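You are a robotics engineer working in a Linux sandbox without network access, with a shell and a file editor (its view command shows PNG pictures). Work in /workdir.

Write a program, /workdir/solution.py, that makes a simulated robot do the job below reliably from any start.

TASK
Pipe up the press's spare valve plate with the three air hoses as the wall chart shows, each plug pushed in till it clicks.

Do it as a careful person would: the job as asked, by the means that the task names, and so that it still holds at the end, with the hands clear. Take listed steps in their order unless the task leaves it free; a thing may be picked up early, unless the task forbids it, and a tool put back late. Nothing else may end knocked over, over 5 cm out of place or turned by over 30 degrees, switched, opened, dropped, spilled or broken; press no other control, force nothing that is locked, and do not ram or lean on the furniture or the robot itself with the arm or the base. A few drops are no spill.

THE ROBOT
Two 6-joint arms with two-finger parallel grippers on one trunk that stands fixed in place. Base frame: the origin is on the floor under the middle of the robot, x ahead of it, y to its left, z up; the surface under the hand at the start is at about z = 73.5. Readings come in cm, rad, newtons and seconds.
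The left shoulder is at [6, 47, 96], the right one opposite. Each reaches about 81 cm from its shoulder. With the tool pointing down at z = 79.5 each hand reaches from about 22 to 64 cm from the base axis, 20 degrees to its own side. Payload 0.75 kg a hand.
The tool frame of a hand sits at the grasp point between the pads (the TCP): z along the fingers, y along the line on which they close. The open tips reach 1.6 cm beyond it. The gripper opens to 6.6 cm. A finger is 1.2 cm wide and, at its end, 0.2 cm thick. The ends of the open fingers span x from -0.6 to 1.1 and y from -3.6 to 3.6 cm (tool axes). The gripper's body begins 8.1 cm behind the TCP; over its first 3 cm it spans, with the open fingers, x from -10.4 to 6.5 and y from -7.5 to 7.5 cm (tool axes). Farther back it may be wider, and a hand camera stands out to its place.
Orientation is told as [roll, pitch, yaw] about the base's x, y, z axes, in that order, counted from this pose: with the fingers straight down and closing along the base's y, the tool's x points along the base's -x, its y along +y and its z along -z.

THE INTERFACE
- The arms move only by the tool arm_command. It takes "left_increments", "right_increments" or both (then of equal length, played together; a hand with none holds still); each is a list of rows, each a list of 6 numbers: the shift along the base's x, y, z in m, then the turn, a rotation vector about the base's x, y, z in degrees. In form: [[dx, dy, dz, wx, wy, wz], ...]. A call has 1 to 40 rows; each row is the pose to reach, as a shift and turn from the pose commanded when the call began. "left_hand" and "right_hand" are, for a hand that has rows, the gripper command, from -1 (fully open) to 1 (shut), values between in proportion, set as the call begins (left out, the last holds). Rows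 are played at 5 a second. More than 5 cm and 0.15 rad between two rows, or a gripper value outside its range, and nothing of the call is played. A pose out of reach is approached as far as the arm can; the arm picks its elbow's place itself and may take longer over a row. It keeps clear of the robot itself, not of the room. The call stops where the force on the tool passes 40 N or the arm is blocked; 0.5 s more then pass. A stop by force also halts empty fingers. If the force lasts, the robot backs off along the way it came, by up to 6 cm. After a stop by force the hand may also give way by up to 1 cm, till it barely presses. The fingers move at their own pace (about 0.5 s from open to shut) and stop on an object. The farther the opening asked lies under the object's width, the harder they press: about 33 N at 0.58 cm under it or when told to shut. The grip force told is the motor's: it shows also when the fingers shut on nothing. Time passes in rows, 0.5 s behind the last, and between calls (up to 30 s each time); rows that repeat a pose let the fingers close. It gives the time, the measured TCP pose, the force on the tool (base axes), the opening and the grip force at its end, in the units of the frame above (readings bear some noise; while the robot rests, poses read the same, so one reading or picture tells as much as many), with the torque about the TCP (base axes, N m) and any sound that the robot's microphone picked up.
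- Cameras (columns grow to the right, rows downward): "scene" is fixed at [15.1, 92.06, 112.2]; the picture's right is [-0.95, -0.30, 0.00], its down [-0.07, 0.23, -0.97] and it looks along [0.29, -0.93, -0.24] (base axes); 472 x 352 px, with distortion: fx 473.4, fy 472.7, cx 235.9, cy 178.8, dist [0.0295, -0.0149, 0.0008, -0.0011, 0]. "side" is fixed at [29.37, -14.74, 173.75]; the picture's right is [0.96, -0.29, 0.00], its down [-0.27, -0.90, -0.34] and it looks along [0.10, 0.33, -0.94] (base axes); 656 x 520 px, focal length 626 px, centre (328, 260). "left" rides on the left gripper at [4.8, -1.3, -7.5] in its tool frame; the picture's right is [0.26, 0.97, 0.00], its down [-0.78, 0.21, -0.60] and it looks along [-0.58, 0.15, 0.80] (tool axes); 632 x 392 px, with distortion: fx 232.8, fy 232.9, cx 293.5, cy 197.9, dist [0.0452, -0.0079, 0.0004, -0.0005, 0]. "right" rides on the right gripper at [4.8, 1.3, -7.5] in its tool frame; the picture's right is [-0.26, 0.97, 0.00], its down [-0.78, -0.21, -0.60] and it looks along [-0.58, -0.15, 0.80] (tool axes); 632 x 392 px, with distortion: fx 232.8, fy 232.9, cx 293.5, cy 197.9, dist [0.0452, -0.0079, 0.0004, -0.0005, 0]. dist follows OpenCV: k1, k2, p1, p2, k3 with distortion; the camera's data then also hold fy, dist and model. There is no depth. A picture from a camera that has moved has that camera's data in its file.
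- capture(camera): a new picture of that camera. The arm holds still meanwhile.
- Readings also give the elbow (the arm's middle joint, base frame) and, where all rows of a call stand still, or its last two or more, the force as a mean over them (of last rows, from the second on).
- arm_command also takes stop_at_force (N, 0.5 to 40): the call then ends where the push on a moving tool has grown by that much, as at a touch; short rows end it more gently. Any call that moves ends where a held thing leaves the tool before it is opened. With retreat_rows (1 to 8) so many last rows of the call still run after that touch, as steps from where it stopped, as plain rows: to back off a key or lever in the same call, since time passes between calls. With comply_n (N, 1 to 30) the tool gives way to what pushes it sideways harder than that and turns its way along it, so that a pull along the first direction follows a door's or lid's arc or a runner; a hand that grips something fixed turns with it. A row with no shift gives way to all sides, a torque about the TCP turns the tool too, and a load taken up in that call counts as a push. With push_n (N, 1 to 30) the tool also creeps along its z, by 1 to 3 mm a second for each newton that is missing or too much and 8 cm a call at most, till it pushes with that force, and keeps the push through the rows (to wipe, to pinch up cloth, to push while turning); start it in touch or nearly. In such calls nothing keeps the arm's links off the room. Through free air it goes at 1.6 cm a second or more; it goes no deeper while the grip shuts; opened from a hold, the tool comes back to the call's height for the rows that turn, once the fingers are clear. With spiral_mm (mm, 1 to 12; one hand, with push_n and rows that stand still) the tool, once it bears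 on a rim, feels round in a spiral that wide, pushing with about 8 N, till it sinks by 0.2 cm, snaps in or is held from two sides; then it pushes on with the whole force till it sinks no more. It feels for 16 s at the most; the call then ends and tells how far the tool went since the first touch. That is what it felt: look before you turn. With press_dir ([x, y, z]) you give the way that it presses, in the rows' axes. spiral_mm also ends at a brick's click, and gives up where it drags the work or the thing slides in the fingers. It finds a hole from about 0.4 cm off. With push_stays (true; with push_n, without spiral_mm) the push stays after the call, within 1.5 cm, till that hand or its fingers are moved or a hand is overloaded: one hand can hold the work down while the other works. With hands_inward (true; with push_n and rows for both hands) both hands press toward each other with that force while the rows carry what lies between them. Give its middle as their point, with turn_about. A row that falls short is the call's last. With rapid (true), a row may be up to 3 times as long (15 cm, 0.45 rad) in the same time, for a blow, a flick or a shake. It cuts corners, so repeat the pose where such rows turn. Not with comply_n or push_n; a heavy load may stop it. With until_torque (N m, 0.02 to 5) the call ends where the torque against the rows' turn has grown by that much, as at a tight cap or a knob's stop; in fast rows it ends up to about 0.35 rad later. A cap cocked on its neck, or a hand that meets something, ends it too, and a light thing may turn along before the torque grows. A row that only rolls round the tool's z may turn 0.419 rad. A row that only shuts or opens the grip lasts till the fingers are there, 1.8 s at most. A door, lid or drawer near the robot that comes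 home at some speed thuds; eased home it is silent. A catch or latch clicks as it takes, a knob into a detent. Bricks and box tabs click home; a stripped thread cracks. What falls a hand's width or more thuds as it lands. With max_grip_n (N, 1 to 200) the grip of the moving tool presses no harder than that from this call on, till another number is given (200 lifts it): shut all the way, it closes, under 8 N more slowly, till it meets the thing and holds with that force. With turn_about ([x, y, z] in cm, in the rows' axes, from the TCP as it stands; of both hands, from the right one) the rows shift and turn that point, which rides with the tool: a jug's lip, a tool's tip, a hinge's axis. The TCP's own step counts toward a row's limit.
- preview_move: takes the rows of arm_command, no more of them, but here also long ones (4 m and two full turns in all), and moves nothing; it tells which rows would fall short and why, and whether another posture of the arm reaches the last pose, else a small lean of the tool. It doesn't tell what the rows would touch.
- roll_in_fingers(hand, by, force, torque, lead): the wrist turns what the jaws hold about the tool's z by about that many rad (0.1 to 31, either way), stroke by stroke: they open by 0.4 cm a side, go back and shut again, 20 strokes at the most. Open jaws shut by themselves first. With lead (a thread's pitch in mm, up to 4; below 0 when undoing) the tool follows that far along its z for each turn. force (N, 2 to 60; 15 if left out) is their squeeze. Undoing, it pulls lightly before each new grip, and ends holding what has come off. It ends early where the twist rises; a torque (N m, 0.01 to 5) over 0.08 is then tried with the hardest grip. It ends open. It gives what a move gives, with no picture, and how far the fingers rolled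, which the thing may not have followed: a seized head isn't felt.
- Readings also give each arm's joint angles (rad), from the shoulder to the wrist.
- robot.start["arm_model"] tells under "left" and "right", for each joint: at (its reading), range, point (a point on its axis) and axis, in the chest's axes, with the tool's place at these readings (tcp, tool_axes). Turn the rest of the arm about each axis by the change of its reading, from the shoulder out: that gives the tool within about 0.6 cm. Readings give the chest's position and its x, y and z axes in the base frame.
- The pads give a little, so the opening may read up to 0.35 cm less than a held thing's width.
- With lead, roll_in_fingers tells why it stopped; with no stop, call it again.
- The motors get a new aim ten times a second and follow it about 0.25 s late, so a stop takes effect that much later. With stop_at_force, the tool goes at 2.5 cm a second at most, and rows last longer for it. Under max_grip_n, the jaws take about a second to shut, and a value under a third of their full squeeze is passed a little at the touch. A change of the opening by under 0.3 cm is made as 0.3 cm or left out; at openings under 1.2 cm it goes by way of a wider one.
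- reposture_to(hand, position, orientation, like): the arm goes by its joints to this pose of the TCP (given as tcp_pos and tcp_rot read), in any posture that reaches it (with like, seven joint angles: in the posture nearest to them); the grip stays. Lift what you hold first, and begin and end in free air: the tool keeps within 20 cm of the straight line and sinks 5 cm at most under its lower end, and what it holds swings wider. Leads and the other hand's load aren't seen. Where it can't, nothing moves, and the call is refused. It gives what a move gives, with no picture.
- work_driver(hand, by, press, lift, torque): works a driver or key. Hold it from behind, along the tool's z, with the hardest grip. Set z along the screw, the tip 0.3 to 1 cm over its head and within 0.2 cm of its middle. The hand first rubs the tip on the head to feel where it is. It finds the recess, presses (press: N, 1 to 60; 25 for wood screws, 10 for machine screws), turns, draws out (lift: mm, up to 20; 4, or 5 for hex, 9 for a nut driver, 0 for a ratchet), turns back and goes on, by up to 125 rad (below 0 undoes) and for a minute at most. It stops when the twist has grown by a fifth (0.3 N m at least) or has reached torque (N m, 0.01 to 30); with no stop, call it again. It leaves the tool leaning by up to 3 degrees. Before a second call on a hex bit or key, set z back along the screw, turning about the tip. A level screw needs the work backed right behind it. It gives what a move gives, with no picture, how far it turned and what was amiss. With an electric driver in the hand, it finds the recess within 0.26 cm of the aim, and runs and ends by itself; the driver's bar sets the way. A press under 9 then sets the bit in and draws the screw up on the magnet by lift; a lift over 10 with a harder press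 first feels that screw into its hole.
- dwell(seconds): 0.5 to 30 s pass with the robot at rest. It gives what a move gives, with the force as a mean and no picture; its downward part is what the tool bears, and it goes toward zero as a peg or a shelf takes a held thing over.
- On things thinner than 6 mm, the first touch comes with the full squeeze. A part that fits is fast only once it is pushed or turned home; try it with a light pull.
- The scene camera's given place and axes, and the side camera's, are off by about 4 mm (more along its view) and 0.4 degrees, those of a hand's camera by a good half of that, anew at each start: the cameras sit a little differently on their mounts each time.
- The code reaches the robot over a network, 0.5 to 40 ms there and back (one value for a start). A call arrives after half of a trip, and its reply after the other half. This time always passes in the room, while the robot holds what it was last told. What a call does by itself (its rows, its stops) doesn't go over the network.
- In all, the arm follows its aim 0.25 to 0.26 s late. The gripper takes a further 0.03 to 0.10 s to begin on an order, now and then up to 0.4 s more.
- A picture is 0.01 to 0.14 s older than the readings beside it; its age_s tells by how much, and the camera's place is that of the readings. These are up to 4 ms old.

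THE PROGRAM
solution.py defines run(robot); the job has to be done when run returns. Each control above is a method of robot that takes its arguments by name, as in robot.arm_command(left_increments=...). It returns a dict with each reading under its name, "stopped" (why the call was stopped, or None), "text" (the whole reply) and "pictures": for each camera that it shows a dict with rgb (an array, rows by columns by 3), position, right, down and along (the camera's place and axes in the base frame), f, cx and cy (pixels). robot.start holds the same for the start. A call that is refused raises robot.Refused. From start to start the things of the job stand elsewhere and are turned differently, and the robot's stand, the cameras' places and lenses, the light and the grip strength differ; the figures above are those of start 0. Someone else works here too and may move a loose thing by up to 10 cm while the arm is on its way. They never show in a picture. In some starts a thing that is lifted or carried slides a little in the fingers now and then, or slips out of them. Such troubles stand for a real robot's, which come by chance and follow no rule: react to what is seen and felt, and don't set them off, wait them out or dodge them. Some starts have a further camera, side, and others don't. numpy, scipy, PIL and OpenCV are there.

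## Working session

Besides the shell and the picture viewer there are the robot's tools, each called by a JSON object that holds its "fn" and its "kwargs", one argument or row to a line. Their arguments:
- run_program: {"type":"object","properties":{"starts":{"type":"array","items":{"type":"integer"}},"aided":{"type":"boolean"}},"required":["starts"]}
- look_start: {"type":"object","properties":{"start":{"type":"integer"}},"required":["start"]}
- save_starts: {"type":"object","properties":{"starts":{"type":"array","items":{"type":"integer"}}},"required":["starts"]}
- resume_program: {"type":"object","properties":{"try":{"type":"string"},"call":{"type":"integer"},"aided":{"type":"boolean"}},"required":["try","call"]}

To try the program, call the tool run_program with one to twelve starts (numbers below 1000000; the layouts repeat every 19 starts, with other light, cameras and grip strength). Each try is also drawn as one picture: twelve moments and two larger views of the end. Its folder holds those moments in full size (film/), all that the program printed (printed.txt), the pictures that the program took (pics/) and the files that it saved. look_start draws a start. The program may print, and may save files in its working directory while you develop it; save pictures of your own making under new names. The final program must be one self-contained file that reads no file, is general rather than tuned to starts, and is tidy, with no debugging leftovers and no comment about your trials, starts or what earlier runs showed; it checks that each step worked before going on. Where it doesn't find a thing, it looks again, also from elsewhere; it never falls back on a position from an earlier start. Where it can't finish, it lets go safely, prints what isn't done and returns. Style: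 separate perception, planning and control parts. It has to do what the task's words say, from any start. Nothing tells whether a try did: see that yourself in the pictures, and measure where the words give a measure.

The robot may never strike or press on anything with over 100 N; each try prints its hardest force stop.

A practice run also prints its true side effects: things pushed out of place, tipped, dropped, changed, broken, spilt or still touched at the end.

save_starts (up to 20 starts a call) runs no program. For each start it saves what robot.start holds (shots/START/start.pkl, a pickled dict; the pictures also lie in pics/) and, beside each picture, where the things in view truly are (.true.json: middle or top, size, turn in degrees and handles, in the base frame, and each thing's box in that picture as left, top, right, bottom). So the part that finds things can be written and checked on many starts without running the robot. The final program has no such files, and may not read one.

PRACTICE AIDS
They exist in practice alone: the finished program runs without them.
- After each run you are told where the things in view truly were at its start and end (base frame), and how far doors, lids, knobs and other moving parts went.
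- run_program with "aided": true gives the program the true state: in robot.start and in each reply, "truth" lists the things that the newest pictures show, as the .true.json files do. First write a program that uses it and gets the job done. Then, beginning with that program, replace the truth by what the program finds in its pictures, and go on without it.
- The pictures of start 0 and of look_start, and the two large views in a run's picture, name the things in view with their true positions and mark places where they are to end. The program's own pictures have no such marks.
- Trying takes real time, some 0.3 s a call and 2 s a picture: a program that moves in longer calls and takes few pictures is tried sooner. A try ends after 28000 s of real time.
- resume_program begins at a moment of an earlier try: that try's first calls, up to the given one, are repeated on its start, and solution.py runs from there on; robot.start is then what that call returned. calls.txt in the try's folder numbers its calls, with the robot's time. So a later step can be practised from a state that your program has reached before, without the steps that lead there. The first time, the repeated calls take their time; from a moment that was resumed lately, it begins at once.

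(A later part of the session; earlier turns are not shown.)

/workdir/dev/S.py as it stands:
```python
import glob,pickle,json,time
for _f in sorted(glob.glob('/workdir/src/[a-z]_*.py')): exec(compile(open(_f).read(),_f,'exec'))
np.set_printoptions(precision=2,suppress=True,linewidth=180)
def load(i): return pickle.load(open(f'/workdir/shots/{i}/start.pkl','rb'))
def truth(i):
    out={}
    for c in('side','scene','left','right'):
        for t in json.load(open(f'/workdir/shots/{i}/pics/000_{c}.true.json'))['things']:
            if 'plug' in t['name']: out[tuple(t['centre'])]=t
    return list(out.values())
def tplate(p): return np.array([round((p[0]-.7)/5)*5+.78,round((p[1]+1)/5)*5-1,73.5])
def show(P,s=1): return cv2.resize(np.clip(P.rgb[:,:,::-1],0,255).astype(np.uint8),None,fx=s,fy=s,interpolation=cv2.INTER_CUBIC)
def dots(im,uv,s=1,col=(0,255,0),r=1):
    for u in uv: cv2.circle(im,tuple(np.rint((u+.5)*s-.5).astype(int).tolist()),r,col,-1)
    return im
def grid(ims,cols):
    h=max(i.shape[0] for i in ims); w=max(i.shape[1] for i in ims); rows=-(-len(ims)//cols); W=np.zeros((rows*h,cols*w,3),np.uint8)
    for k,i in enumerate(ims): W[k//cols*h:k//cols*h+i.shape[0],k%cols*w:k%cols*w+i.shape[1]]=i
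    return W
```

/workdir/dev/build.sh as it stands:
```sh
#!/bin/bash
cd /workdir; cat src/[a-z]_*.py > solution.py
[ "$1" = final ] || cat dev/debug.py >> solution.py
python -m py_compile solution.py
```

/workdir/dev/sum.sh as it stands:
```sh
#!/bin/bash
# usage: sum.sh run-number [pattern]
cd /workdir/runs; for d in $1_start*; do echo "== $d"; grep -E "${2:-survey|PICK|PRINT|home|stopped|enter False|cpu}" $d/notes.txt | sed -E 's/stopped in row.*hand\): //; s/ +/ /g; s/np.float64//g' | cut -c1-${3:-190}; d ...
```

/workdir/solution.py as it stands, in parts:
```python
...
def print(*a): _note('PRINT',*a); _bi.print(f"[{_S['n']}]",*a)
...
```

{"fn": "run_program", "kwargs": {
  "starts": [627280,361140,589260,80,84,90,93,741340],
  "aided": true
}}

```text
start 627280: the program ran to its end; ended at 598 s after 480 calls; force stops 0; side effects: none; picture: runs/027_start627280/film.png
truly, at the start (base frame, cm): red air hose middle [32.3, -4.1, 74.1]; red hose plug middle [42.7, -2.0, 74.2], turned -110.0 degrees; red hose plug middle [41.0, -11.0, 74.3], turned -100.0 degrees; blue air hose middle [33.6, 18.5, 73.9]; blue hose plug middle [43.7, 23.4, 74.2], turned -93.0 degrees; blue hose plug middle [43.1, 12.4, 74.2], turned -93.0 degrees; yellow air hose middle [34.6, -12.3, 73.9]; yellow hose plug middle [44.2, -6.4, 74.2], turned -88.0 degrees; yellow hose plug middle [44.6, -17.4, 74.2], turned -88.0 degrees
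truly, at the end (base frame, cm): red air hose middle [39.8, 21.0, 77.0]; red hose plug middle [49.6, 26.0, 78.0], turned -90.0 degrees; red hose plug middle [49.6, 16.0, 78.0], turned -90.0 degrees; blue air hose middle [40.0, 3.4, 76.8]; blue hose plug middle [49.6, 11.0, 78.0], turned -90.0 degrees; blue hose plug middle [49.6, -4.0, 78.0], turned -91.0 degrees; yellow air hose middle [40.7, -4.1, 76.9]; yellow hose plug middle [49.6, 6.0, 78.0], turned -90.0 degrees; yellow hose plug middle [49.6, -14.0, 78.0], turned -90.0 degrees; cork filler middle [18.5, 44.8, 75.1], turned 0.0 degrees; chestnut lift middle [25.1, 53.5, 75.2], turned 0.0 degrees; ribbed heel tip middle [17.5, 53.5, 75.3], turned -90.0 degrees; soling parts board middle [13.5, 55.0, 74.2], turned -90.0 degrees; white flannel cloth middle [35.6, -60.0, 75.7], its own corners [[35.2, -60.7, 73.6], [43.8, -69.8, 73.6], [35.6, -66.0, 79.6], [33.1, -46.5, 73.6]], 30% lying open; star nut middle [32.5, 65.5, 74.4], turned 90.0 degrees; right-foot leather outsole middle [13.5, 64.0, 75.1], turned 0.0 degrees
[99] the blue plug is not where it was seen
[480] All six plugs are home.

start 361140: the program ran to its end; ended at 544 s after 461 calls; force stops 0; side effects: none; picture: runs/027_start361140/film.png
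truly, at the start (base frame, cm): red air hose middle [23.6, 4.1, 74.1]; red hose plug middle [29.5, 13.2, 74.3], turned -62.0 degrees; red hose plug middle [34.3, 5.4, 74.2], turned -54.0 degrees; blue air hose middle [26.2, 12.0, 73.9]; blue hose plug middle [33.0, 20.8, 74.2], turned -67.0 degrees; blue hose plug middle [37.5, 10.8, 74.2], turned -67.0 degrees; yellow air hose middle [27.2, -10.2, 73.9]; yellow hose plug middle [34.4, -1.6, 74.2], turned -69.0 degrees; yellow hose plug middle [38.3, -11.8, 74.2], turned -69.0 degrees
truly, at the end (base frame, cm): red air hose middle [34.8, 26.1, 76.9]; red hose plug middle [44.6, 31.0, 78.0], turned -90.0 degrees; red hose plug middle [44.6, 21.0, 78.0], turned -90.0 degrees; blue air hose middle [35.1, 8.4, 76.7]; blue hose plug middle [44.6, 16.0, 78.0], turned -90.0 degrees; blue hose plug middle [44.6, 1.0, 78.0], turned -90.0 degrees; yellow air hose middle [35.6, 1.0, 77.2]; yellow hose plug middle [44.6, 11.0, 78.0], turned -89.0 degrees; yellow hose plug middle [44.6, -9.0, 78.0], turned -90.0 degrees; white flannel cloth middle [30.6, -55.0, 75.7], its own corners [[30.2, -55.7, 73.6], [38.8, -64.8, 73.6], [30.6, -61.0, 79.6], [28.1, -41.5, 73.6]], 30% lying open; chestnut lift middle [20.1, 58.5, 75.2], turned 0.0 degrees; soling parts board middle [8.5, 60.0, 74.2], turned -90.0 degrees
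[461] All six plugs are home.

start 589260: the program ran to its end; ended at 652 s after 533 calls; force stops 0; side effects: none; picture: runs/027_start589260/film.png
truly, at the start (base frame, cm): red air hose middle [30.2, 19.1, 73.9]; red hose plug middle [40.9, 22.8, 74.2], turned -100.0 degrees; red hose plug middle [38.9, 11.9, 74.2], turned -100.0 degrees; blue air hose middle [25.6, 36.4, 73.9]; blue hose plug middle [36.8, 38.0, 74.2], turned -111.0 degrees; blue hose plug middle [32.8, 27.7, 74.2], turned -111.0 degrees; yellow air hose middle [24.0, 1.8, 73.9]; yellow hose plug middle [35.0, 4.3, 74.2], turned -106.0 degrees; yellow hose plug middle [31.9, -6.2, 74.2], turned -106.0 degrees
truly, at the end (base frame, cm): red air hose middle [39.8, 31.0, 76.9]; red hose plug middle [49.6, 36.0, 78.0], turned -90.0 degrees; red hose plug middle [49.6, 26.0, 78.0], turned -90.0 degrees; blue air hose middle [40.0, 13.4, 77.0]; blue hose plug middle [49.6, 21.0, 78.0], turned -90.0 degrees; blue hose plug middle [49.6, 6.0, 78.0], turned -90.0 degrees; yellow air hose middle [40.7, 6.1, 76.8]; yellow hose plug middle [49.6, 16.0, 78.0], turned -89.0 degrees; yellow hose plug middle [49.6, -4.0, 78.0], turned -91.0 degrees; white flannel cloth middle [35.6, -50.0, 75.7], its own corners [[35.2, -50.7, 73.6], [43.8, -59.8, 73.6], [35.6, -56.0, 79.6], [33.1, -36.5, 73.6]], 30% lying open; cork filler middle [18.5, 54.8, 75.1], turned 0.0 degrees; chestnut lift middle [25.1, 63.5, 75.2], turned 0.0 degrees; ribbed heel tip middle [17.5, 63.5, 75.3], turned -90.0 degrees
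[533] All six plugs are home.

start 80: the program ran to its end; ended at 606 s after 493 calls; force stops 0; side effects: none; picture: runs/027_start80/film.png
truly, at the start (base frame, cm): red air hose middle [29.3, 5.1, 73.9]; red hose plug middle [37.8, 12.4, 74.2], turned -78.0 degrees; red hose plug middle [40.0, 1.7, 74.2], turned -79.0 degrees; blue air hose middle [29.8, 35.0, 73.9]; blue hose plug middle [41.0, 36.1, 74.2], turned -114.0 degrees; blue hose plug middle [36.6, 26.0, 74.2], turned -114.0 degrees; yellow air hose middle [31.4, -2.4, 74.4]; yellow hose plug middle [42.2, -7.3, 74.3], turned -141.0 degrees; yellow hose plug middle [32.0, -13.4, 74.2], turned -145.0 degrees; chestnut lift middle [25.1, 58.5, 75.2], turned 0.0 degrees
truly, at the end (base frame, cm): red air hose middle [39.8, 26.1, 76.9]; red hose plug middle [49.6, 31.0, 78.0], turned -90.0 degrees; red hose plug middle [49.6, 21.0, 78.0], turned -90.0 degrees; blue air hose middle [40.1, 8.4, 76.7]; blue hose plug middle [49.6, 16.0, 78.0], turned -90.0 degrees; blue hose plug middle [49.6, 1.0, 78.0], turned -90.0 degrees; yellow air hose middle [40.6, 1.0, 77.2]; yellow hose plug middle [49.6, 11.0, 78.0], turned -90.0 degrees; yellow hose plug middle [49.6, -9.0, 78.0], turned -90.0 degrees; white flannel cloth middle [35.6, -55.0, 75.7], its own corners [[35.2, -55.7, 73.6], [43.8, -64.8, 73.6], [35.6, -61.0, 79.6], [33.1, -41.5, 73.6]], 30% lying open; chestnut lift middle [25.1, 58.5, 75.2], turned 0.0 degrees; soling parts board middle [13.5, 60.0, 74.2], turned -90.0 degrees
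[493] All six plugs are home.

start 84: the program ran to its end; ended at 628 s after 502 calls; force stops 0; side effects: none; picture: runs/027_start84/film.png
truly, at the start (base frame, cm): red air hose middle [31.8, 14.9, 74.1]; red hose plug middle [42.1, 18.6, 74.2], turned -100.0 degrees; red hose plug middle [41.1, 8.9, 74.3], turned -95.0 degrees; blue air hose middle [31.6, 34.5, 73.9]; blue hose plug middle [42.5, 37.5, 74.2], turned -104.0 degrees; blue hose plug middle [39.9, 26.8, 74.2], turned -104.0 degrees; yellow air hose middle [34.4, 7.8, 73.9]; yellow hose plug middle [44.1, 13.6, 74.2], turned -88.0 degrees; yellow hose plug middle [44.4, 2.6, 74.2], turned -88.0 degrees; cork filler middle [18.5, 54.8, 75.1], turned 0.0 degrees
truly, at the end (base frame, cm): red air hose middle [39.8, 31.0, 76.9]; red hose plug middle [49.6, 36.0, 78.0], turned -90.0 degrees; red hose plug middle [49.6, 26.0, 78.0], turned -90.0 degrees; blue air hose middle [40.0, 13.4, 76.9]; blue hose plug middle [49.6, 21.0, 78.0], turned -90.0 degrees; blue hose plug middle [49.6, 6.0, 78.0], turned -90.0 degrees; yellow air hose middle [40.7, 5.9, 76.8]; yellow hose plug middle [49.6, 16.0, 78.0], turned -89.0 degrees; yellow hose plug middle [49.6, -4.0, 78.0], turned -91.0 degrees; white flannel cloth middle [35.6, -50.0, 75.7], its own corners [[35.2, -50.7, 73.6], [43.8, -59.8, 73.6], [35.6, -56.0, 79.6], [33.1, -36.5, 73.6]], 30% lying open; cork filler middle [18.5, 54.8, 75.1], turned 0.0 degrees; chestnut lift middle [25.1, 63.5, 75.2], turned 0.0 degrees; ribbed heel tip middle [17.5, 63.5, 75.3], turned -90.0 degrees
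[502] All six plugs are home.

start 90: the program ran to its end; ended at 570 s after 472 calls; force stops 0; side effects: none; picture: runs/027_start90/film.png
truly, at the start (base frame, cm): red air hose middle [32.3, -4.1, 74.1]; red hose plug middle [42.7, -2.0, 74.2], turned -110.0 degrees; red hose plug middle [41.0, -11.0, 74.3], turned -100.0 degrees; blue air hose middle [33.6, 18.5, 73.9]; blue hose plug middle [43.7, 23.4, 74.2], turned -93.0 degrees; blue hose plug middle [43.1, 12.4, 74.2], turned -93.0 degrees; yellow air hose middle [34.6, -12.3, 73.9]; yellow hose plug middle [44.2, -6.4, 74.2], turned -88.0 degrees; yellow hose plug middle [44.6, -17.4, 74.2], turned -88.0 degrees
truly, at the end (base frame, cm): red air hose middle [39.8, 21.1, 76.9]; red hose plug middle [49.6, 26.0, 78.0], turned -90.0 degrees; red hose plug middle [49.6, 16.0, 78.0], turned -90.0 degrees; blue air hose middle [40.1, 3.3, 76.9]; blue hose plug middle [49.6, 11.0, 78.0], turned -90.0 degrees; blue hose plug middle [49.6, -4.0, 78.0], turned -90.0 degrees; yellow air hose middle [40.6, -4.1, 76.9]; yellow hose plug middle [49.6, 6.0, 78.0], turned -89.0 degrees; yellow hose plug middle [49.6, -14.0, 78.0], turned -90.0 degrees; cork filler middle [18.5, 44.8, 75.1], turned 0.0 degrees; chestnut lift middle [25.1, 53.5, 75.2], turned 0.0 degrees; soling parts board middle [13.5, 55.0, 74.2], turned -90.0 degrees; white flannel cloth middle [35.6, -60.0, 75.7], its own corners [[35.2, -60.7, 73.6], [43.8, -69.8, 73.6], [35.6, -66.0, 79.6], [33.1, -46.5, 73.6]], 30% lying open; star nut middle [32.5, 65.5, 74.4], turned 90.0 degrees; right-foot leather outsole middle [13.5, 64.0, 75.1], turned 0.0 degrees
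[472] All six plugs are home.

start 93: the program ran to its end; ended at 609 s after 494 calls; force stops 0; side effects: none; picture: runs/027_start93/film.png
truly, at the start (base frame, cm): red air hose middle [35.6, 12.5, 74.1]; red hose plug middle [46.7, 17.5, 74.2], turned -91.0 degrees; red hose plug middle [44.0, 4.8, 74.3], turned -102.0 degrees; blue air hose middle [26.2, 21.2, 73.9]; blue hose plug middle [35.6, 27.4, 74.2], turned -83.0 degrees; blue hose plug middle [36.4, 17.3, 74.3], turned -82.0 degrees; yellow air hose middle [38.8, 2.8, 73.9]; yellow hose plug middle [46.8, 10.4, 74.2], turned -77.0 degrees; yellow hose plug middle [50.0, -0.6, 74.2], turned -80.0 degrees
truly, at the end (base frame, cm): red air hose middle [44.8, 31.0, 76.9]; red hose plug middle [54.6, 36.0, 78.0], turned -90.0 degrees; red hose plug middle [54.6, 26.0, 78.0], turned -90.0 degrees; blue air hose middle [45.0, 13.5, 77.0]; blue hose plug middle [54.6, 21.0, 78.0], turned -90.0 degrees; blue hose plug middle [54.6, 6.0, 78.0], turned -91.0 degrees; yellow air hose middle [45.6, 6.0, 77.0]; yellow hose plug middle [54.6, 16.0, 78.0], turned -89.0 degrees; yellow hose plug middle [54.6, -4.0, 78.0], turned -91.0 degrees; white flannel cloth middle [40.6, -50.0, 75.7], its own corners [[40.2, -50.7, 73.6], [48.8, -59.8, 73.6], [40.6, -56.0, 79.6], [38.1, -36.5, 73.6]], 30% lying open; cork filler middle [23.5, 54.8, 75.1], turned 0.0 degrees; chestnut lift middle [30.1, 63.5, 75.2], turned 0.0 degrees; ribbed heel tip middle [22.5, 63.5, 75.3], turned -90.0 degrees
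[494] All six plugs are home.

start 741340: the program ran to its end; ended at 544 s after 470 calls; force stops 0; side effects: none; picture: runs/027_start741340/film.png
truly, at the start (base frame, cm): red air hose middle [35.6, 12.5, 74.1]; red hose plug middle [46.7, 17.5, 74.2], turned -91.0 degrees; red hose plug middle [44.0, 4.8, 74.3], turned -102.0 degrees; blue air hose middle [26.2, 21.2, 73.9]; blue hose plug middle [35.6, 27.4, 74.2], turned -83.0 degrees; blue hose plug middle [36.4, 17.3, 74.3], turned -82.0 degrees; yellow air hose middle [38.8, 2.8, 73.9]; yellow hose plug middle [46.8, 10.4, 74.2], turned -77.0 degrees; yellow hose plug middle [50.0, -0.6, 74.2], turned -80.0 degrees
truly, at the end (base frame, cm): red air hose middle [44.8, 31.0, 76.9]; red hose plug middle [54.6, 36.0, 78.0], turned -90.0 degrees; red hose plug middle [54.6, 26.0, 78.0], turned -89.0 degrees; blue air hose middle [45.0, 13.4, 77.0]; blue hose plug middle [54.6, 21.0, 78.0], turned -90.0 degrees; blue hose plug middle [54.6, 6.0, 78.0], turned -90.0 degrees; yellow air hose middle [45.7, 6.0, 77.0]; yellow hose plug middle [54.6, 16.0, 78.0], turned -89.0 degrees; yellow hose plug middle [54.6, -4.0, 78.0], turned -91.0 degrees; white flannel cloth middle [40.6, -50.0, 75.7], its own corners [[40.2, -50.7, 73.6], [48.8, -59.8, 73.6], [40.6, -56.0, 79.6], [38.1, -36.5, 73.6]], 30% lying open; chestnut lift middle [30.1, 63.5, 75.2], turned 0.0 degrees
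[470] All six plugs are home.
```

```bash
cd /workdir/dev && python3 x3.py 027; ./sum.sh 027 "home False|enter False|stopped" 150; grep -n -B14 -A6 "not where" ../runs/027_start627280/notes.txt | cut -c1-200
```

```text
60 433 A l False [-0.6   0.    0.08] [-0.1  -0.01 -0.09] [ 0.07 -0.11 -0.24] | cmd [ 0.51  0.72 -1.32] got [ 0.49  0.85 -1.32] | cmd [ 0.35  0.55 -1.06] got [ 0.08  0.62 -0.95] lag [ 0.15  0.84 -0.36]
60 453 A l False [-0.4   0.    0.02] [-0.07  0.13  0.05] [ 0.02  0.16 -0.07] | cmd [ 0.46  0.25 -0.71] got [ 0.65  0.29 -0.65] | cmd [ 0.35  0.56 -1.08] got [ 0.17  0.4  -0.61] lag [ 0.15  0.79 -0.39]
40 247 ROD l False [-0.1   0.1   0.15] [-0.02  0.02  0.02] [-0.   -0.09 -0.31] | cmd [ 0.26  2.08 -0.44] got [-0.02  0.12  0.23] | cmd [ 0.39  0.85 -1.73] got [ 0.03  0.86 -1.31] lag [-0.09 -1.   -0.  ]
40 269 ROD l False [-0.3   0.    0.08] [-0.05  0.01  0.27] [-0.03 -0.31  0.09] | cmd [ 0.22  1.1  -0.81] got [ 0.22 -0.03 -0.31] | cmd [ 0.39  0.84 -1.7 ] got [-0.07  0.92 -1.6 ] lag [ 0.06  0.03 -0.13]
80 72 OUT l False [-0.6   0.    0.02] [-0.22  0.08 -0.02] [-0.05  0.09 -0.27] | cmd [ 0.24  0.48 -0.85] got [ 0.31  0.4  -0.73] | cmd [ 0.29  0.58 -1.09] got [ 0.15  0.68 -0.72] lag [ 0.13  0.84 -0.37]
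90 130 P l False [-0.7   0.    0.08] [-0.1  -0.15  0.02] [ 0.   -0.26 -0.08] | cmd [ 0.44  1.72 -1.94] got [ 0.32  0.82 -1.46] | cmd [ 0.42  0.58 -1.11] got [ 0.05  0.57 -1.  ] lag [ 0.15 -0.24  0.38]
OUT l 9 ok 0.89 [-0.59  0.    0.03]±[0.15 0.05 0.06] [-0.05  0.01  0.05]±[0.09 0.1  0.1 ] [ 0.21 -0.03 -0.03]±[0.13 0.07 0.13]
P l 9 ok 0.89 [-0.62 -0.01  0.07]±[0.12 0.06 0.03] [-0.07 -0.01  0.09]±[0.06 0.11 0.06] [ 0.22 -0.04  0.01]±[0.12 0.1  0.06]
A l 10 ok 0.80 [-0.57  0.03  0.05]±[0.08 0.05 0.04] [-0.07  0.01  0.05]±[0.06 0.06 0.07] [ 0.16 -0.   -0.01]±[0.08 0.09 0.09]
B l 8 ok 1.00 [-0.55  0.   -0.03]±[0.1  0.05 0.03] [-0.06  0.03  0.02]±[0.08 0.07 0.09] [ 0.2  -0.04 -0.  ]±[0.05 0.05 0.15]
CAP l 8 ok 1.00 [-0.58 -0.01  0.01]±[0.17 0.03 0.06] [-0.03 -0.01  0.01]±[0.12 0.05 0.08] [ 0.18 -0.06 -0.02]±[0.11 0.07 0.07]
ROD l 5 ok 0.60 [-0.38 -0.02  0.02]±[0.19 0.07 0.08] [ 0.04 -0.01  0.07]±[0.1  0.05 0.12] [ 0.1  -0.15 -0.07]±[0.11 0.09 0.15]
ROD r 5 ok 1.00 [-0.54 -0.04 -0.03]±[0.14 0.05 0.01] [-0.01  0.01  0.05]±[0.07 0.04 0.07] [0.23 0.03 0.02]±[0.03 0.02 0.04]
== 027_start361140
== 027_start589260
[433] enter False plug [-2.58 6.85 4.14 -0.36 -0.57] F [-18.8 3.8 4.1] w 1.31 true [-2.58 6.9 4.2 0. -1. ]
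[453] enter False plug [-2.6 7.15 4.24 0.21 -0.32] F [-15.6 1.2 2.5] w 1.3 true [-2.58 7.2 4.28 0. -1. ]
== 027_start627280
== 027_start741340
[247] enter False plug [ -2.63 -18.23 4.05 -0.16 0.16] F [-7.8 -3.9 3.3] w 1.26 true [ -2.58 -18.2 4.07 0. 0. ]
[269] enter False plug [ -2.6 -18.31 4.52 -0.75 -0.34] F [-13.6 3.2 2.8] w 1.26 true [ -2.58 -18.3 4.57 0. 0. ]
== 027_start80
[ 72] enter False plug [-2.63 22.1 4.19 -0.03 -0.66] F [-20.6 3.8 4.3] w 1.34 true [-2.58 22.1 4.22 0. -1. ]
== 027_start84
== 027_start90
[130] enter False plug [-2.57 11.7 4.31 0.61 -0.55] F [-20.1 6.4 2.7] w 1.27 true [-2.58 11.7 4.38 0. 0. ]
== 027_start93
56-[ 79]    hold [-0.53 -0.03  1.19] 23.5 plug [-1.38 21.98  4.62  0.48 -1.17] F [-16.1  -1.9   4.2] w 1.32 true [-1.18 22.    4.53  0.   -1.  ] 57
57-[ 80]     press plug [-1.32 21.96  4.51  0.05 -0.61] F [-16.8  -2.1   6.4] w 1.32 true [-1.18 22.    4.47  0.    1.  ] True
58-[ 81]     press plug [-1.26 21.97  4.48 -0.34 -0.2 ] F [-15.4  -2.2   3.9] w 1.3 true [-1.18 22.    4.43 -1.    2.  ] True
59-[ 82]    hold [-0.49 -0.02  1.13] 21.3 plug [-1.35 22.    4.49 -0.38  1.97] F [-15.4  -2.2   3.9] w 1.3 true [-1.18 22.    4.43 -1.    2.  ] 57
60-[ 83]     press plug [-1.35 21.99  4.56 -0.63  1.03] F [-20.    2.4   0.7] w 1.3 true [-1.18 22.    4.47 -1.    1.  ] True
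61-[ 84]     press plug [-1.3  21.98  4.66 -0.38  0.61] F [-23.3   3.2   0.7] w 1.27 true [-1.18 22.    4.5   0.   -1.  ] True
62-[ 85]    hold [-0.45 -0.01  1.14] 23.0 plug [-1.34 22.    4.59  0.36 -1.08] F [-23.3   3.2   0.7] w 1.27 true [-1.18 22.    4.5   0.   -1.  ] 56
63-[ 85]    home True
64-[ 87]    grip 2.8 tcp [-2.16 21.81  5.48] F [ 2.89 -3.2  -0.9 ] w 2.78
65-[ 92] survey 2 OUT r(-11.1 3.7 0.7|-48 -3|0.57) b(-11.0 24.7 2.0|24 -20|0.59) b(-7.7 8.5 0.7|-5 -3|0.55) y(-6.0 -21.4 0.7|1 -2|0.68) y(-6.4 -10.3 0.7|-3 -1|0.61)
66-[ 93] PICK blue [-10.99  24.74   2.05] 25 left tilt 30 skew 0 cost 0.3 -> A (array([-10.  ,  26.  ,   0.75]), 30)
67-[ 95]    sight [-10.05  25.21   0.72] 24 -6 sure 0.85 tcp [-13.85  24.31  13.2 ] crowd 0.20
68-[ 97]    sight [-10.76  24.88   1.47] 28 -6 sure 0.67 tcp [-12.71  23.89   6.52] crowd 0.18
69-[ 99]    no plate fit
70:[ 99] PRINT the blue plug is not where it was seen
71-[104] survey 2 OUT r(-11.1 3.8 0.7|-48 -3|0.58) b(-7.6 8.5 0.7|-5 -3|0.54) b(-10.1 25.2 0.7|24 -5|0.51) y(-6.0 -21.4 0.7|2 -2|0.65) y(-6.4 -10.3 0.7|-3 -1|0.62)
72-[105] PICK red [-11.09   3.75   0.74] -48 left tilt 20 skew 0 cost 0.1 -> P None
73-[107]    sight [-11.15   3.77   0.7 ] -49 -5 sure 1.00 tcp [-14.14   6.99  10.79] crowd 0.00
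74-[109]    sight [-11.14   3.75   0.71] -48 -4 sure 1.00 tcp [-12.68   5.42   6.75] crowd 0.00
75-[111]    sight [-11.13   3.75   0.73] -48 -4 sure 0.99 tcp [-12.19   4.87   4.05] crowd 0.00
76-[114]    grip 0.0 tcp [-11.49   4.64   1.88] F [ 1.8 -0.6  0.7] w 1.3
```

```bash
cd /workdir && dev/build.sh final && mkdir -p dev/src_final2 && cp src/*.py dev/src_final2/ && cp solution.py dev/final2_solution.py && md5sum solution.py && wc -l solution.py && diff dev/final1_solution.py solution.py; awk 'length>120' solution.py | wc -l; grep -n -i -E "truth|open\(|pickle|debug" solution.py; python3 -c "
for n in [21109,63328,105547,147766,189985,232204,274423,316642,358861,401080,443299,485518,527737,569956,612175,654394,696613,738832,781051]: print(n%19,end=' ')"
```

```text
033a9250f408ba523b9b1eab1f8902b2  solution.py
1804 solution.py
620,621c620,621
< def fit_plug(picture, colour, pose, prior, guess=np.zeros(6), crease=False):
<     """Fits a plug's outline. The prior is given in the axes of the plug."""
---
> def fit_plug(picture, colour, pose, prior, guess=np.zeros(6), crease=False, search=0.3):
>     """Fits a plug's outline to edges within `search` cm of it. The prior is given in the axes of the plug."""
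625c625
<     reaches = [max(2.0, round(picture.scale(pose.p) * size)) for size in (0.3, 0.2, 0.1, 0.07)]
---
>     reaches = [max(2.0, round(picture.scale(pose.p) * min(size, search))) for size in (0.3, 0.2, 0.1, 0.07)]
750c750,757
<     """The pose of the plug between the fingers, which may have slid or swung in them; None if none shows."""
---
>     """The pose of the plug between the fingers, which may have slid or swung in them; None if none shows.
> 
>     A yellow sleeve looks much like its brass nut, so a fit that moves the tip has to be clearly the better one.
>     """
>     def merit(result):
>         pose, fit = result
>         return fit.agreeing - 15 * min(np.linalg.norm(pose(TIP_END * X) - expected(TIP_END * X)), 0.6)
> 
757,760c764,767
<     guesses = np.zeros(6), changes[scores.argmax()]
<     fits = [fit_plug(picture, colour, expected, prior, guess, crease=True) for guess in guesses]
<     pose, fit = max(fits, key=lambda result: result[1].agreeing)
<     return pose if fit.agreeing >= 22 and fit.share >= 0.55 else None
---
>     trials = (np.zeros(6), 0.1), (np.zeros(6), 0.3), (changes[scores.argmax()], 0.3)
>     fits = [fit_plug(picture, colour, expected, prior, guess, crease=True, search=search) for guess, search in trials]
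>     pose, fit = max(fits, key=merit)
>     return pose if fit.agreeing >= 22 and fit.share >= 0.5 else None
0
0 1 2 3 4 5 6 7 8 9 10 11 12 13 14 15 16 17 18 
```

{"fn": "run_program", "kwargs": {
  "starts": [21109,63328,105547,147766,189985,232204,274423,316642,358861,401080,443299,485518]
}}

```text
start 21109: the program ran to its end; ended at 608 s after 501 calls; force stops 0; side effects: none; picture: runs/028_start21109/film.png
truly, at the start (base frame, cm): red air hose middle [38.1, 19.1, 73.9]; red hose plug middle [49.3, 20.6, 74.2], turned -112.0 degrees; red hose plug middle [45.2, 10.4, 74.2], turned -112.0 degrees; blue air hose middle [25.7, 17.4, 73.8]; blue hose plug middle [32.0, 26.7, 74.2], turned -64.0 degrees; blue hose plug middle [37.1, 17.0, 74.3], turned -62.0 degrees; yellow air hose middle [38.1, -13.6, 73.9]; yellow hose plug middle [44.8, -4.5, 74.2], turned -65.0 degrees; yellow hose plug middle [49.4, -14.5, 74.2], turned -65.0 degrees
truly, at the end (base frame, cm): red air hose middle [44.8, 31.1, 76.8]; red hose plug middle [54.6, 36.0, 78.0], turned -90.0 degrees; red hose plug middle [54.6, 26.0, 78.0], turned -90.0 degrees; blue air hose middle [45.1, 13.4, 76.7]; blue hose plug middle [54.6, 21.0, 78.0], turned -90.0 degrees; blue hose plug middle [54.6, 6.0, 78.0], turned -90.0 degrees; yellow air hose middle [45.6, 6.1, 77.3]; yellow hose plug middle [54.6, 16.0, 78.0], turned -89.0 degrees; yellow hose plug middle [54.6, -3.9, 78.0], turned -92.0 degrees; white flannel cloth middle [40.6, -50.0, 75.7], its own corners [[40.2, -50.7, 73.6], [48.8, -59.7, 73.6], [40.6, -56.0, 79.6], [38.1, -36.5, 73.6]], 30% lying open
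All six plugs are home.

start 63328: the program ran to its end; ended at 498 s after 436 calls; force stops 0; side effects: none; picture: runs/028_start63328/film.png
truly, at the start (base frame, cm): red air hose middle [39.8, 20.5, 73.9]; red hose plug middle [49.0, 27.0, 74.2], turned -84.0 degrees; red hose plug middle [50.1, 16.1, 74.2], turned -84.0 degrees; blue air hose middle [28.3, 27.1, 73.9]; blue hose plug middle [38.2, 32.9, 74.2], turned -90.0 degrees; blue hose plug middle [38.0, 20.8, 74.3], turned -94.0 degrees; yellow air hose middle [37.6, 2.5, 73.9]; yellow hose plug middle [48.7, 4.2, 74.2], turned -110.0 degrees; yellow hose plug middle [44.9, -6.1, 74.2], turned -110.0 degrees; cork filler middle [23.5, 49.8, 75.1], turned 0.0 degrees
truly, at the end (base frame, cm): red air hose middle [44.8, 25.9, 77.0]; red hose plug middle [54.6, 31.0, 78.0], turned -90.0 degrees; red hose plug middle [54.6, 21.0, 78.0], turned -90.0 degrees; blue air hose middle [45.0, 8.5, 76.9]; blue hose plug middle [54.6, 16.0, 78.0], turned -90.0 degrees; blue hose plug middle [54.6, 1.1, 78.0], turned -91.0 degrees; yellow air hose middle [45.7, 0.9, 76.9]; yellow hose plug middle [54.6, 11.0, 78.0], turned -90.0 degrees; yellow hose plug middle [54.6, -9.0, 78.0], turned -91.0 degrees; cork filler middle [23.5, 49.8, 75.1], turned 0.0 degrees; white flannel cloth middle [40.6, -55.0, 75.7], its own corners [[40.2, -55.7, 73.6], [48.8, -64.7, 73.6], [40.6, -61.0, 79.6], [38.1, -41.5, 73.6]], 30% lying open; chestnut lift middle [30.1, 58.5, 75.2], turned 0.0 degrees; ribbed heel tip middle [22.5, 58.5, 75.3], turned -90.0 degrees; soling parts board middle [18.5, 60.0, 74.2], turned -90.0 degrees
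All six plugs are home.

start 105547: the program ran to its end; ended at 623 s after 486 calls; force stops 0; side effects: none; picture: runs/028_start105547/film.png
truly, at the start (base frame, cm): red air hose middle [32.2, 28.2, 73.9]; red hose plug middle [42.3, 33.2, 74.2], turned -93.0 degrees; red hose plug middle [41.8, 22.2, 74.2], turned -93.0 degrees; blue air hose middle [29.9, 40.4, 74.1]; blue hose plug middle [41.1, 39.6, 74.2], turned -122.0 degrees; blue hose plug middle [35.7, 31.0, 74.3], turned -119.0 degrees; yellow air hose middle [28.7, -11.1, 73.9]; yellow hose plug middle [33.6, -0.9, 74.2], turned -55.0 degrees; yellow hose plug middle [39.9, -10.0, 74.2], turned -55.0 degrees
truly, at the end (base frame, cm): red air hose middle [39.8, 31.1, 76.9]; red hose plug middle [49.6, 36.0, 78.0], turned -90.0 degrees; red hose plug middle [49.6, 26.0, 78.0], turned -90.0 degrees; blue air hose middle [40.0, 13.4, 76.9]; blue hose plug middle [49.6, 21.0, 78.0], turned -90.0 degrees; blue hose plug middle [49.6, 6.0, 78.0], turned -90.0 degrees; yellow air hose middle [40.7, 6.0, 77.0]; yellow hose plug middle [49.6, 16.0, 78.0], turned -89.0 degrees; yellow hose plug middle [49.6, -4.0, 78.0], turned -91.0 degrees; white flannel cloth middle [35.6, -50.0, 75.7], its own corners [[35.2, -50.7, 73.6], [43.8, -59.7, 73.6], [35.6, -56.0, 79.6], [33.1, -36.5, 73.6]], 30% lying open; cork filler middle [18.5, 54.8, 75.1], turned 0.0 degrees
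All six plugs are home.

start 147766: the program ran to its end; ended at 560 s after 483 calls; force stops 0; side effects: none; picture: runs/028_start147766/film.png
truly, at the start (base frame, cm): red air hose middle [36.9, 21.0, 73.9]; red hose plug middle [47.7, 24.3, 74.2], turned -102.0 degrees; red hose plug middle [45.4, 13.5, 74.2], turned -102.0 degrees; blue air hose middle [26.5, 23.7, 73.9]; blue hose plug middle [36.1, 30.3, 74.2], turned -83.0 degrees; blue hose plug middle [36.6, 18.4, 74.3], turned -88.0 degrees; yellow air hose middle [30.7, -1.5, 73.9]; yellow hose plug middle [35.5, 8.7, 74.2], turned -54.0 degrees; yellow hose plug middle [41.9, -0.2, 74.2], turned -54.0 degrees
truly, at the end (base frame, cm): red air hose middle [44.8, 36.1, 76.9]; red hose plug middle [54.6, 41.0, 78.0], turned -90.0 degrees; red hose plug middle [54.6, 31.0, 78.0], turned -90.0 degrees; blue air hose middle [45.1, 18.4, 76.7]; blue hose plug middle [54.6, 26.0, 78.0], turned -90.0 degrees; blue hose plug middle [54.6, 11.0, 78.0], turned -90.0 degrees; yellow air hose middle [45.6, 11.0, 77.3]; yellow hose plug middle [54.6, 21.0, 78.0], turned -89.0 degrees; yellow hose plug middle [54.6, 1.0, 78.0], turned -90.0 degrees; white flannel cloth middle [40.6, -45.0, 75.7], its own corners [[40.2, -45.7, 73.6], [48.8, -54.7, 73.6], [40.6, -51.0, 79.6], [38.1, -31.5, 73.6]], 30% lying open; cork filler middle [23.5, 59.8, 75.1], turned 0.0 degrees
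All six plugs are home.

start 189985: the program ran to its end; ended at 577 s after 478 calls; force stops 0; side effects: none; picture: runs/028_start189985/film.png
truly, at the start (base frame, cm): red air hose middle [29.3, 5.1, 73.9]; red hose plug middle [37.8, 12.4, 74.2], turned -78.0 degrees; red hose plug middle [40.0, 1.8, 74.2], turned -79.0 degrees; blue air hose middle [29.8, 35.0, 73.9]; blue hose plug middle [41.0, 36.1, 74.2], turned -114.0 degrees; blue hose plug middle [36.6, 26.0, 74.2], turned -114.0 degrees; yellow air hose middle [31.4, -2.3, 74.4]; yellow hose plug middle [42.2, -7.2, 74.3], turned -141.0 degrees; yellow hose plug middle [32.1, -13.4, 74.2], turned -145.0 degrees; cork filler middle [18.5, 49.8, 75.1], turned 0.0 degrees
truly, at the end (base frame, cm): red air hose middle [39.8, 26.1, 76.9]; red hose plug middle [49.6, 31.0, 78.0], turned -90.0 degrees; red hose plug middle [49.6, 21.0, 78.0], turned -90.0 degrees; blue air hose middle [40.1, 8.4, 76.6]; blue hose plug middle [49.6, 16.0, 78.0], turned -90.0 degrees; blue hose plug middle [49.6, 1.0, 78.0], turned -90.0 degrees; yellow air hose middle [40.6, 1.0, 77.2]; yellow hose plug middle [49.6, 11.0, 78.0], turned -89.0 degrees; yellow hose plug middle [49.6, -9.0, 78.0], turned -90.0 degrees; white flannel cloth middle [35.6, -55.0, 75.7], its own corners [[35.2, -55.7, 73.6], [43.8, -64.7, 73.6], [35.6, -61.0, 79.6], [33.1, -41.5, 73.6]], 30% lying open; chestnut lift middle [25.1, 58.5, 75.2], turned 0.0 degrees; ribbed heel tip middle [17.5, 58.5, 75.3], turned -90.0 degrees; soling parts board middle [13.5, 60.0, 74.2], turned -90.0 degrees
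All six plugs are home.

start 232204: the program ran to its end; ended at 604 s after 488 calls; force stops 0; side effects: none; picture: runs/028_start232204/film.png
truly, at the start (base frame, cm): red air hose middle [32.6, 10.0, 74.1]; red hose plug middle [42.7, 13.7, 74.3], turned -100.0 degrees; red hose plug middle [42.1, 4.6, 74.2], turned -91.0 degrees; blue air hose middle [37.4, 20.7, 73.9]; blue hose plug middle [42.0, 31.0, 74.2], turned -53.0 degrees; blue hose plug middle [48.6, 22.2, 74.2], turned -53.0 degrees; yellow air hose middle [33.2, -12.8, 73.9]; yellow hose plug middle [38.6, -2.9, 74.2], turned -58.0 degrees; yellow hose plug middle [44.5, -12.2, 74.2], turned -58.0 degrees
truly, at the end (base frame, cm): red air hose middle [44.8, 26.1, 76.9]; red hose plug middle [54.6, 31.0, 78.0], turned -90.0 degrees; red hose plug middle [54.6, 21.0, 78.0], turned -90.0 degrees; blue air hose middle [45.1, 8.4, 76.6]; blue hose plug middle [54.6, 16.0, 78.0], turned -90.0 degrees; blue hose plug middle [54.6, 1.0, 78.0], turned -90.0 degrees; yellow air hose middle [45.6, 1.1, 77.2]; yellow hose plug middle [54.6, 11.0, 78.0], turned -89.0 degrees; yellow hose plug middle [54.6, -9.0, 78.0], turned -91.0 degrees; cork filler middle [23.5, 49.8, 75.1], turned 0.0 degrees; white flannel cloth middle [40.6, -55.0, 75.7], its own corners [[40.2, -55.7, 73.6], [48.8, -64.7, 73.6], [40.6, -61.0, 79.6], [38.1, -41.5, 73.6]], 30% lying open; chestnut lift middle [30.1, 58.5, 75.2], turned 0.0 degrees; ribbed heel tip middle [22.5, 58.5, 75.3], turned -90.0 degrees; soling parts board middle [18.5, 60.0, 74.2], turned -90.0 degrees
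All six plugs are home.

start 274423: the program ran to its end; ended at 652 s after 512 calls; force stops 0; side effects: none; picture: runs/028_start274423/film.png
truly, at the start (base frame, cm): red air hose middle [33.1, 18.2, 73.9]; red hose plug middle [41.2, 26.1, 74.2], turned -75.0 degrees; red hose plug middle [44.0, 15.5, 74.2], turned -75.0 degrees; blue air hose middle [24.8, 28.8, 74.0]; blue hose plug middle [35.9, 31.5, 74.2], turned -105.0 degrees; blue hose plug middle [32.5, 20.2, 74.3], turned -110.0 degrees; yellow air hose middle [32.0, -18.8, 73.9]; yellow hose plug middle [38.8, -9.8, 74.2], turned -67.0 degrees; yellow hose plug middle [43.2, -19.9, 74.2], turned -67.0 degrees
truly, at the end (base frame, cm): red air hose middle [39.8, 26.1, 76.9]; red hose plug middle [49.6, 31.0, 78.0], turned -90.0 degrees; red hose plug middle [49.6, 21.0, 78.0], turned -90.0 degrees; blue air hose middle [40.0, 8.5, 77.0]; blue hose plug middle [49.6, 16.0, 78.0], turned -90.0 degrees; blue hose plug middle [49.6, 1.0, 78.0], turned -90.0 degrees; yellow air hose middle [40.7, 1.1, 76.9]; yellow hose plug middle [49.6, 11.0, 78.0], turned -89.0 degrees; yellow hose plug middle [49.6, -9.0, 78.0], turned -91.0 degrees; white flannel cloth middle [35.6, -55.0, 75.7], its own corners [[35.2, -55.7, 73.6], [43.8, -64.7, 73.6], [35.6, -61.0, 79.6], [33.1, -41.5, 73.6]], 30% lying open
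All six plugs are home.

start 316642: the program ran to its end; ended at 535 s after 440 calls; force stops 0; side effects: none; picture: runs/028_start316642/film.png
truly, at the start (base frame, cm): red air hose middle [23.6, 4.1, 74.1]; red hose plug middle [29.5, 13.2, 74.3], turned -62.0 degrees; red hose plug middle [34.3, 5.4, 74.2], turned -54.0 degrees; blue air hose middle [26.2, 12.0, 73.9]; blue hose plug middle [33.0, 20.8, 74.2], turned -67.0 degrees; blue hose plug middle [37.5, 10.8, 74.2], turned -67.0 degrees; yellow air hose middle [27.2, -10.2, 73.9]; yellow hose plug middle [34.4, -1.6, 74.2], turned -69.0 degrees; yellow hose plug middle [38.3, -11.8, 74.2], turned -69.0 degrees
truly, at the end (base frame, cm): red air hose middle [34.8, 26.1, 76.9]; red hose plug middle [44.6, 31.0, 78.0], turned -90.0 degrees; red hose plug middle [44.6, 21.0, 78.0], turned -90.0 degrees; blue air hose middle [35.1, 8.4, 76.6]; blue hose plug middle [44.6, 16.0, 78.0], turned -90.0 degrees; blue hose plug middle [44.6, 1.0, 78.0], turned -90.0 degrees; yellow air hose middle [35.6, 1.0, 77.1]; yellow hose plug middle [44.6, 11.0, 78.0], turned -90.0 degrees; yellow hose plug middle [44.6, -9.0, 78.0], turned -90.0 degrees; white flannel cloth middle [30.6, -55.0, 75.7], its own corners [[30.2, -55.7, 73.6], [38.8, -64.8, 73.6], [30.6, -61.0, 79.6], [28.1, -41.5, 73.6]], 30% lying open
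All six plugs are home.

start 358861: the program ran to its end; ended at 623 s after 518 calls; force stops 0; side effects: none; picture: runs/028_start358861/film.png
truly, at the start (base frame, cm): red air hose middle [31.8, 14.9, 74.1]; red hose plug middle [42.1, 18.6, 74.2], turned -100.0 degrees; red hose plug middle [41.1, 8.9, 74.3], turned -95.0 degrees; blue air hose middle [31.6, 34.5, 73.9]; blue hose plug middle [42.5, 37.5, 74.2], turned -104.0 degrees; blue hose plug middle [39.9, 26.8, 74.2], turned -104.0 degrees; yellow air hose middle [34.4, 7.8, 73.9]; yellow hose plug middle [44.1, 13.6, 74.2], turned -88.0 degrees; yellow hose plug middle [44.4, 2.6, 74.2], turned -88.0 degrees; cork filler middle [18.5, 54.8, 75.1], turned 0.0 degrees; chestnut lift middle [25.1, 63.5, 75.2], turned 0.0 degrees
truly, at the end (base frame, cm): red air hose middle [39.8, 31.0, 76.9]; red hose plug middle [49.6, 36.0, 78.0], turned -89.0 degrees; red hose plug middle [49.6, 26.0, 78.0], turned -90.0 degrees; blue air hose middle [40.1, 13.4, 76.9]; blue hose plug middle [49.6, 21.0, 78.0], turned -90.0 degrees; blue hose plug middle [49.6, 6.0, 78.0], turned -90.0 degrees; yellow air hose middle [40.7, 6.0, 76.8]; yellow hose plug middle [49.6, 16.0, 78.0], turned -90.0 degrees; yellow hose plug middle [49.6, -4.0, 78.0], turned -90.0 degrees; white flannel cloth middle [35.6, -50.0, 75.7], its own corners [[35.2, -50.7, 73.6], [43.8, -59.8, 73.6], [35.6, -56.0, 79.6], [33.1, -36.5, 73.6]], 30% lying open; cork filler middle [18.5, 54.8, 75.1], turned 0.0 degrees; chestnut lift middle [25.1, 63.5, 75.2], turned 0.0 degrees; ribbed heel tip middle [17.5, 63.5, 75.3], turned -90.0 degrees
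All six plugs are home.

start 401080: the program ran to its end; ended at 590 s after 487 calls; force stops 0; side effects: none; picture: runs/028_start401080/film.png
truly, at the start (base frame, cm): red air hose middle [36.9, 14.6, 73.9]; red hose plug middle [47.3, 19.0, 74.2], turned -96.0 degrees; red hose plug middle [46.1, 8.1, 74.2], turned -96.0 degrees; blue air hose middle [26.5, 27.7, 73.9]; blue hose plug middle [35.1, 35.0, 74.2], turned -79.0 degrees; blue hose plug middle [37.2, 24.2, 74.2], turned -79.0 degrees; yellow air hose middle [37.3, -2.2, 73.9]; yellow hose plug middle [48.5, -0.6, 74.2], turned -112.0 degrees; yellow hose plug middle [44.5, -10.9, 74.2], turned -111.0 degrees; cork filler middle [23.5, 54.8, 75.1], turned 0.0 degrees
truly, at the end (base frame, cm): red air hose middle [44.8, 30.8, 76.8]; red hose plug middle [54.6, 36.0, 78.0], turned -89.0 degrees; red hose plug middle [54.6, 26.0, 78.0], turned -90.0 degrees; blue air hose middle [45.1, 13.4, 76.6]; blue hose plug middle [54.6, 21.0, 78.0], turned -90.0 degrees; blue hose plug middle [54.6, 6.0, 78.0], turned -91.0 degrees; yellow air hose middle [45.6, 6.1, 77.3]; yellow hose plug middle [54.6, 16.0, 78.0], turned -89.0 degrees; yellow hose plug middle [54.6, -3.9, 78.0], turned -93.0 degrees; white flannel cloth middle [40.6, -50.0, 75.7], its own corners [[40.2, -50.7, 73.6], [48.8, -59.8, 73.6], [40.6, -56.0, 79.6], [38.1, -36.5, 73.6]], 30% lying open; cork filler middle [23.5, 54.8, 75.1], turned 0.0 degrees; chestnut lift middle [30.1, 63.5, 75.2], turned 0.0 degrees; ribbed heel tip middle [22.5, 63.5, 75.3], turned -90.0 degrees
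All six plugs are home.

start 443299: the program ran to its end; ended at 571 s after 464 calls; force stops 0; side effects: none; picture: runs/028_start443299/film.png
truly, at the start (base frame, cm): red air hose middle [35.2, 11.4, 73.9]; red hose plug middle [43.1, 19.4, 74.2], turned -74.0 degrees; red hose plug middle [46.2, 8.8, 74.2], turned -74.0 degrees; blue air hose middle [30.5, 33.1, 73.9]; blue hose plug middle [40.3, 38.6, 74.2], turned -90.0 degrees; blue hose plug middle [40.3, 27.6, 74.2], turned -90.0 degrees; yellow air hose middle [32.3, -6.7, 73.9]; yellow hose plug middle [42.6, -2.1, 74.2], turned -95.0 degrees; yellow hose plug middle [41.7, -13.0, 74.2], turned -95.0 degrees; cork filler middle [23.5, 54.8, 75.1], turned 0.0 degrees
truly, at the end (base frame, cm): red air hose middle [44.8, 31.1, 76.9]; red hose plug middle [54.6, 36.0, 78.0], turned -90.0 degrees; red hose plug middle [54.6, 26.0, 78.0], turned -90.0 degrees; blue air hose middle [45.1, 13.4, 76.7]; blue hose plug middle [54.6, 21.0, 78.0], turned -90.0 degrees; blue hose plug middle [54.6, 6.0, 78.0], turned -91.0 degrees; yellow air hose middle [45.6, 6.1, 77.3]; yellow hose plug middle [54.6, 16.0, 78.0], turned -89.0 degrees; yellow hose plug middle [54.6, -3.9, 78.0], turned -92.0 degrees; white flannel cloth middle [40.6, -50.0, 75.7], its own corners [[40.2, -50.7, 73.6], [48.8, -59.7, 73.6], [40.6, -56.0, 79.6], [38.1, -36.5, 73.6]], 30% lying open; cork filler middle [23.5, 54.8, 75.1], turned 0.0 degrees; chestnut lift middle [30.1, 63.5, 75.2], turned 0.0 degrees; ribbed heel tip middle [22.5, 63.5, 75.3], turned -90.0 degrees
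All six plugs are home.

start 485518: the program ran to its end; ended at 577 s after 492 calls; force stops 0; side effects: none; picture: runs/028_start485518/film.png
truly, at the start (base frame, cm): red air hose middle [34.3, 8.4, 73.9]; red hose plug middle [43.7, 16.5, 74.2], turned -77.0 degrees; red hose plug middle [44.2, 1.0, 74.2], turned -100.0 degrees; blue air hose middle [24.5, 19.6, 73.9]; blue hose plug middle [30.0, 29.5, 74.2], turned -58.0 degrees; blue hose plug middle [35.8, 20.2, 74.2], turned -58.0 degrees; yellow air hose middle [34.4, 7.6, 74.1]; yellow hose plug middle [45.0, 3.4, 74.2], turned -140.0 degrees; yellow hose plug middle [36.3, -3.3, 74.2], turned -140.0 degrees; cork filler middle [18.5, 49.8, 75.1], turned 0.0 degrees
truly, at the end (base frame, cm): red air hose middle [39.8, 26.0, 76.9]; red hose plug middle [49.6, 31.0, 78.0], turned -90.0 degrees; red hose plug middle [49.6, 21.0, 78.0], turned -90.0 degrees; blue air hose middle [40.0, 8.4, 76.9]; blue hose plug middle [49.6, 16.0, 78.0], turned -90.0 degrees; blue hose plug middle [49.6, 1.0, 78.0], turned -91.0 degrees; yellow air hose middle [40.6, 0.9, 76.9]; yellow hose plug middle [49.6, 10.9, 78.0], turned -88.0 degrees; yellow hose plug middle [49.6, -8.9, 78.0], turned -92.0 degrees; cork filler middle [18.5, 49.8, 75.1], turned 0.0 degrees; white flannel cloth middle [35.6, -55.0, 75.7], its own corners [[35.2, -55.7, 73.6], [43.8, -64.8, 73.6], [35.6, -61.0, 79.6], [33.1, -41.5, 73.6]], 30% lying open; chestnut lift middle [25.1, 58.5, 75.2], turned 0.0 degrees; ribbed heel tip middle [17.5, 58.5, 75.3], turned -90.0 degrees; soling parts board middle [13.5, 60.0, 74.2], turned -90.0 degrees
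All six plugs are home.
```

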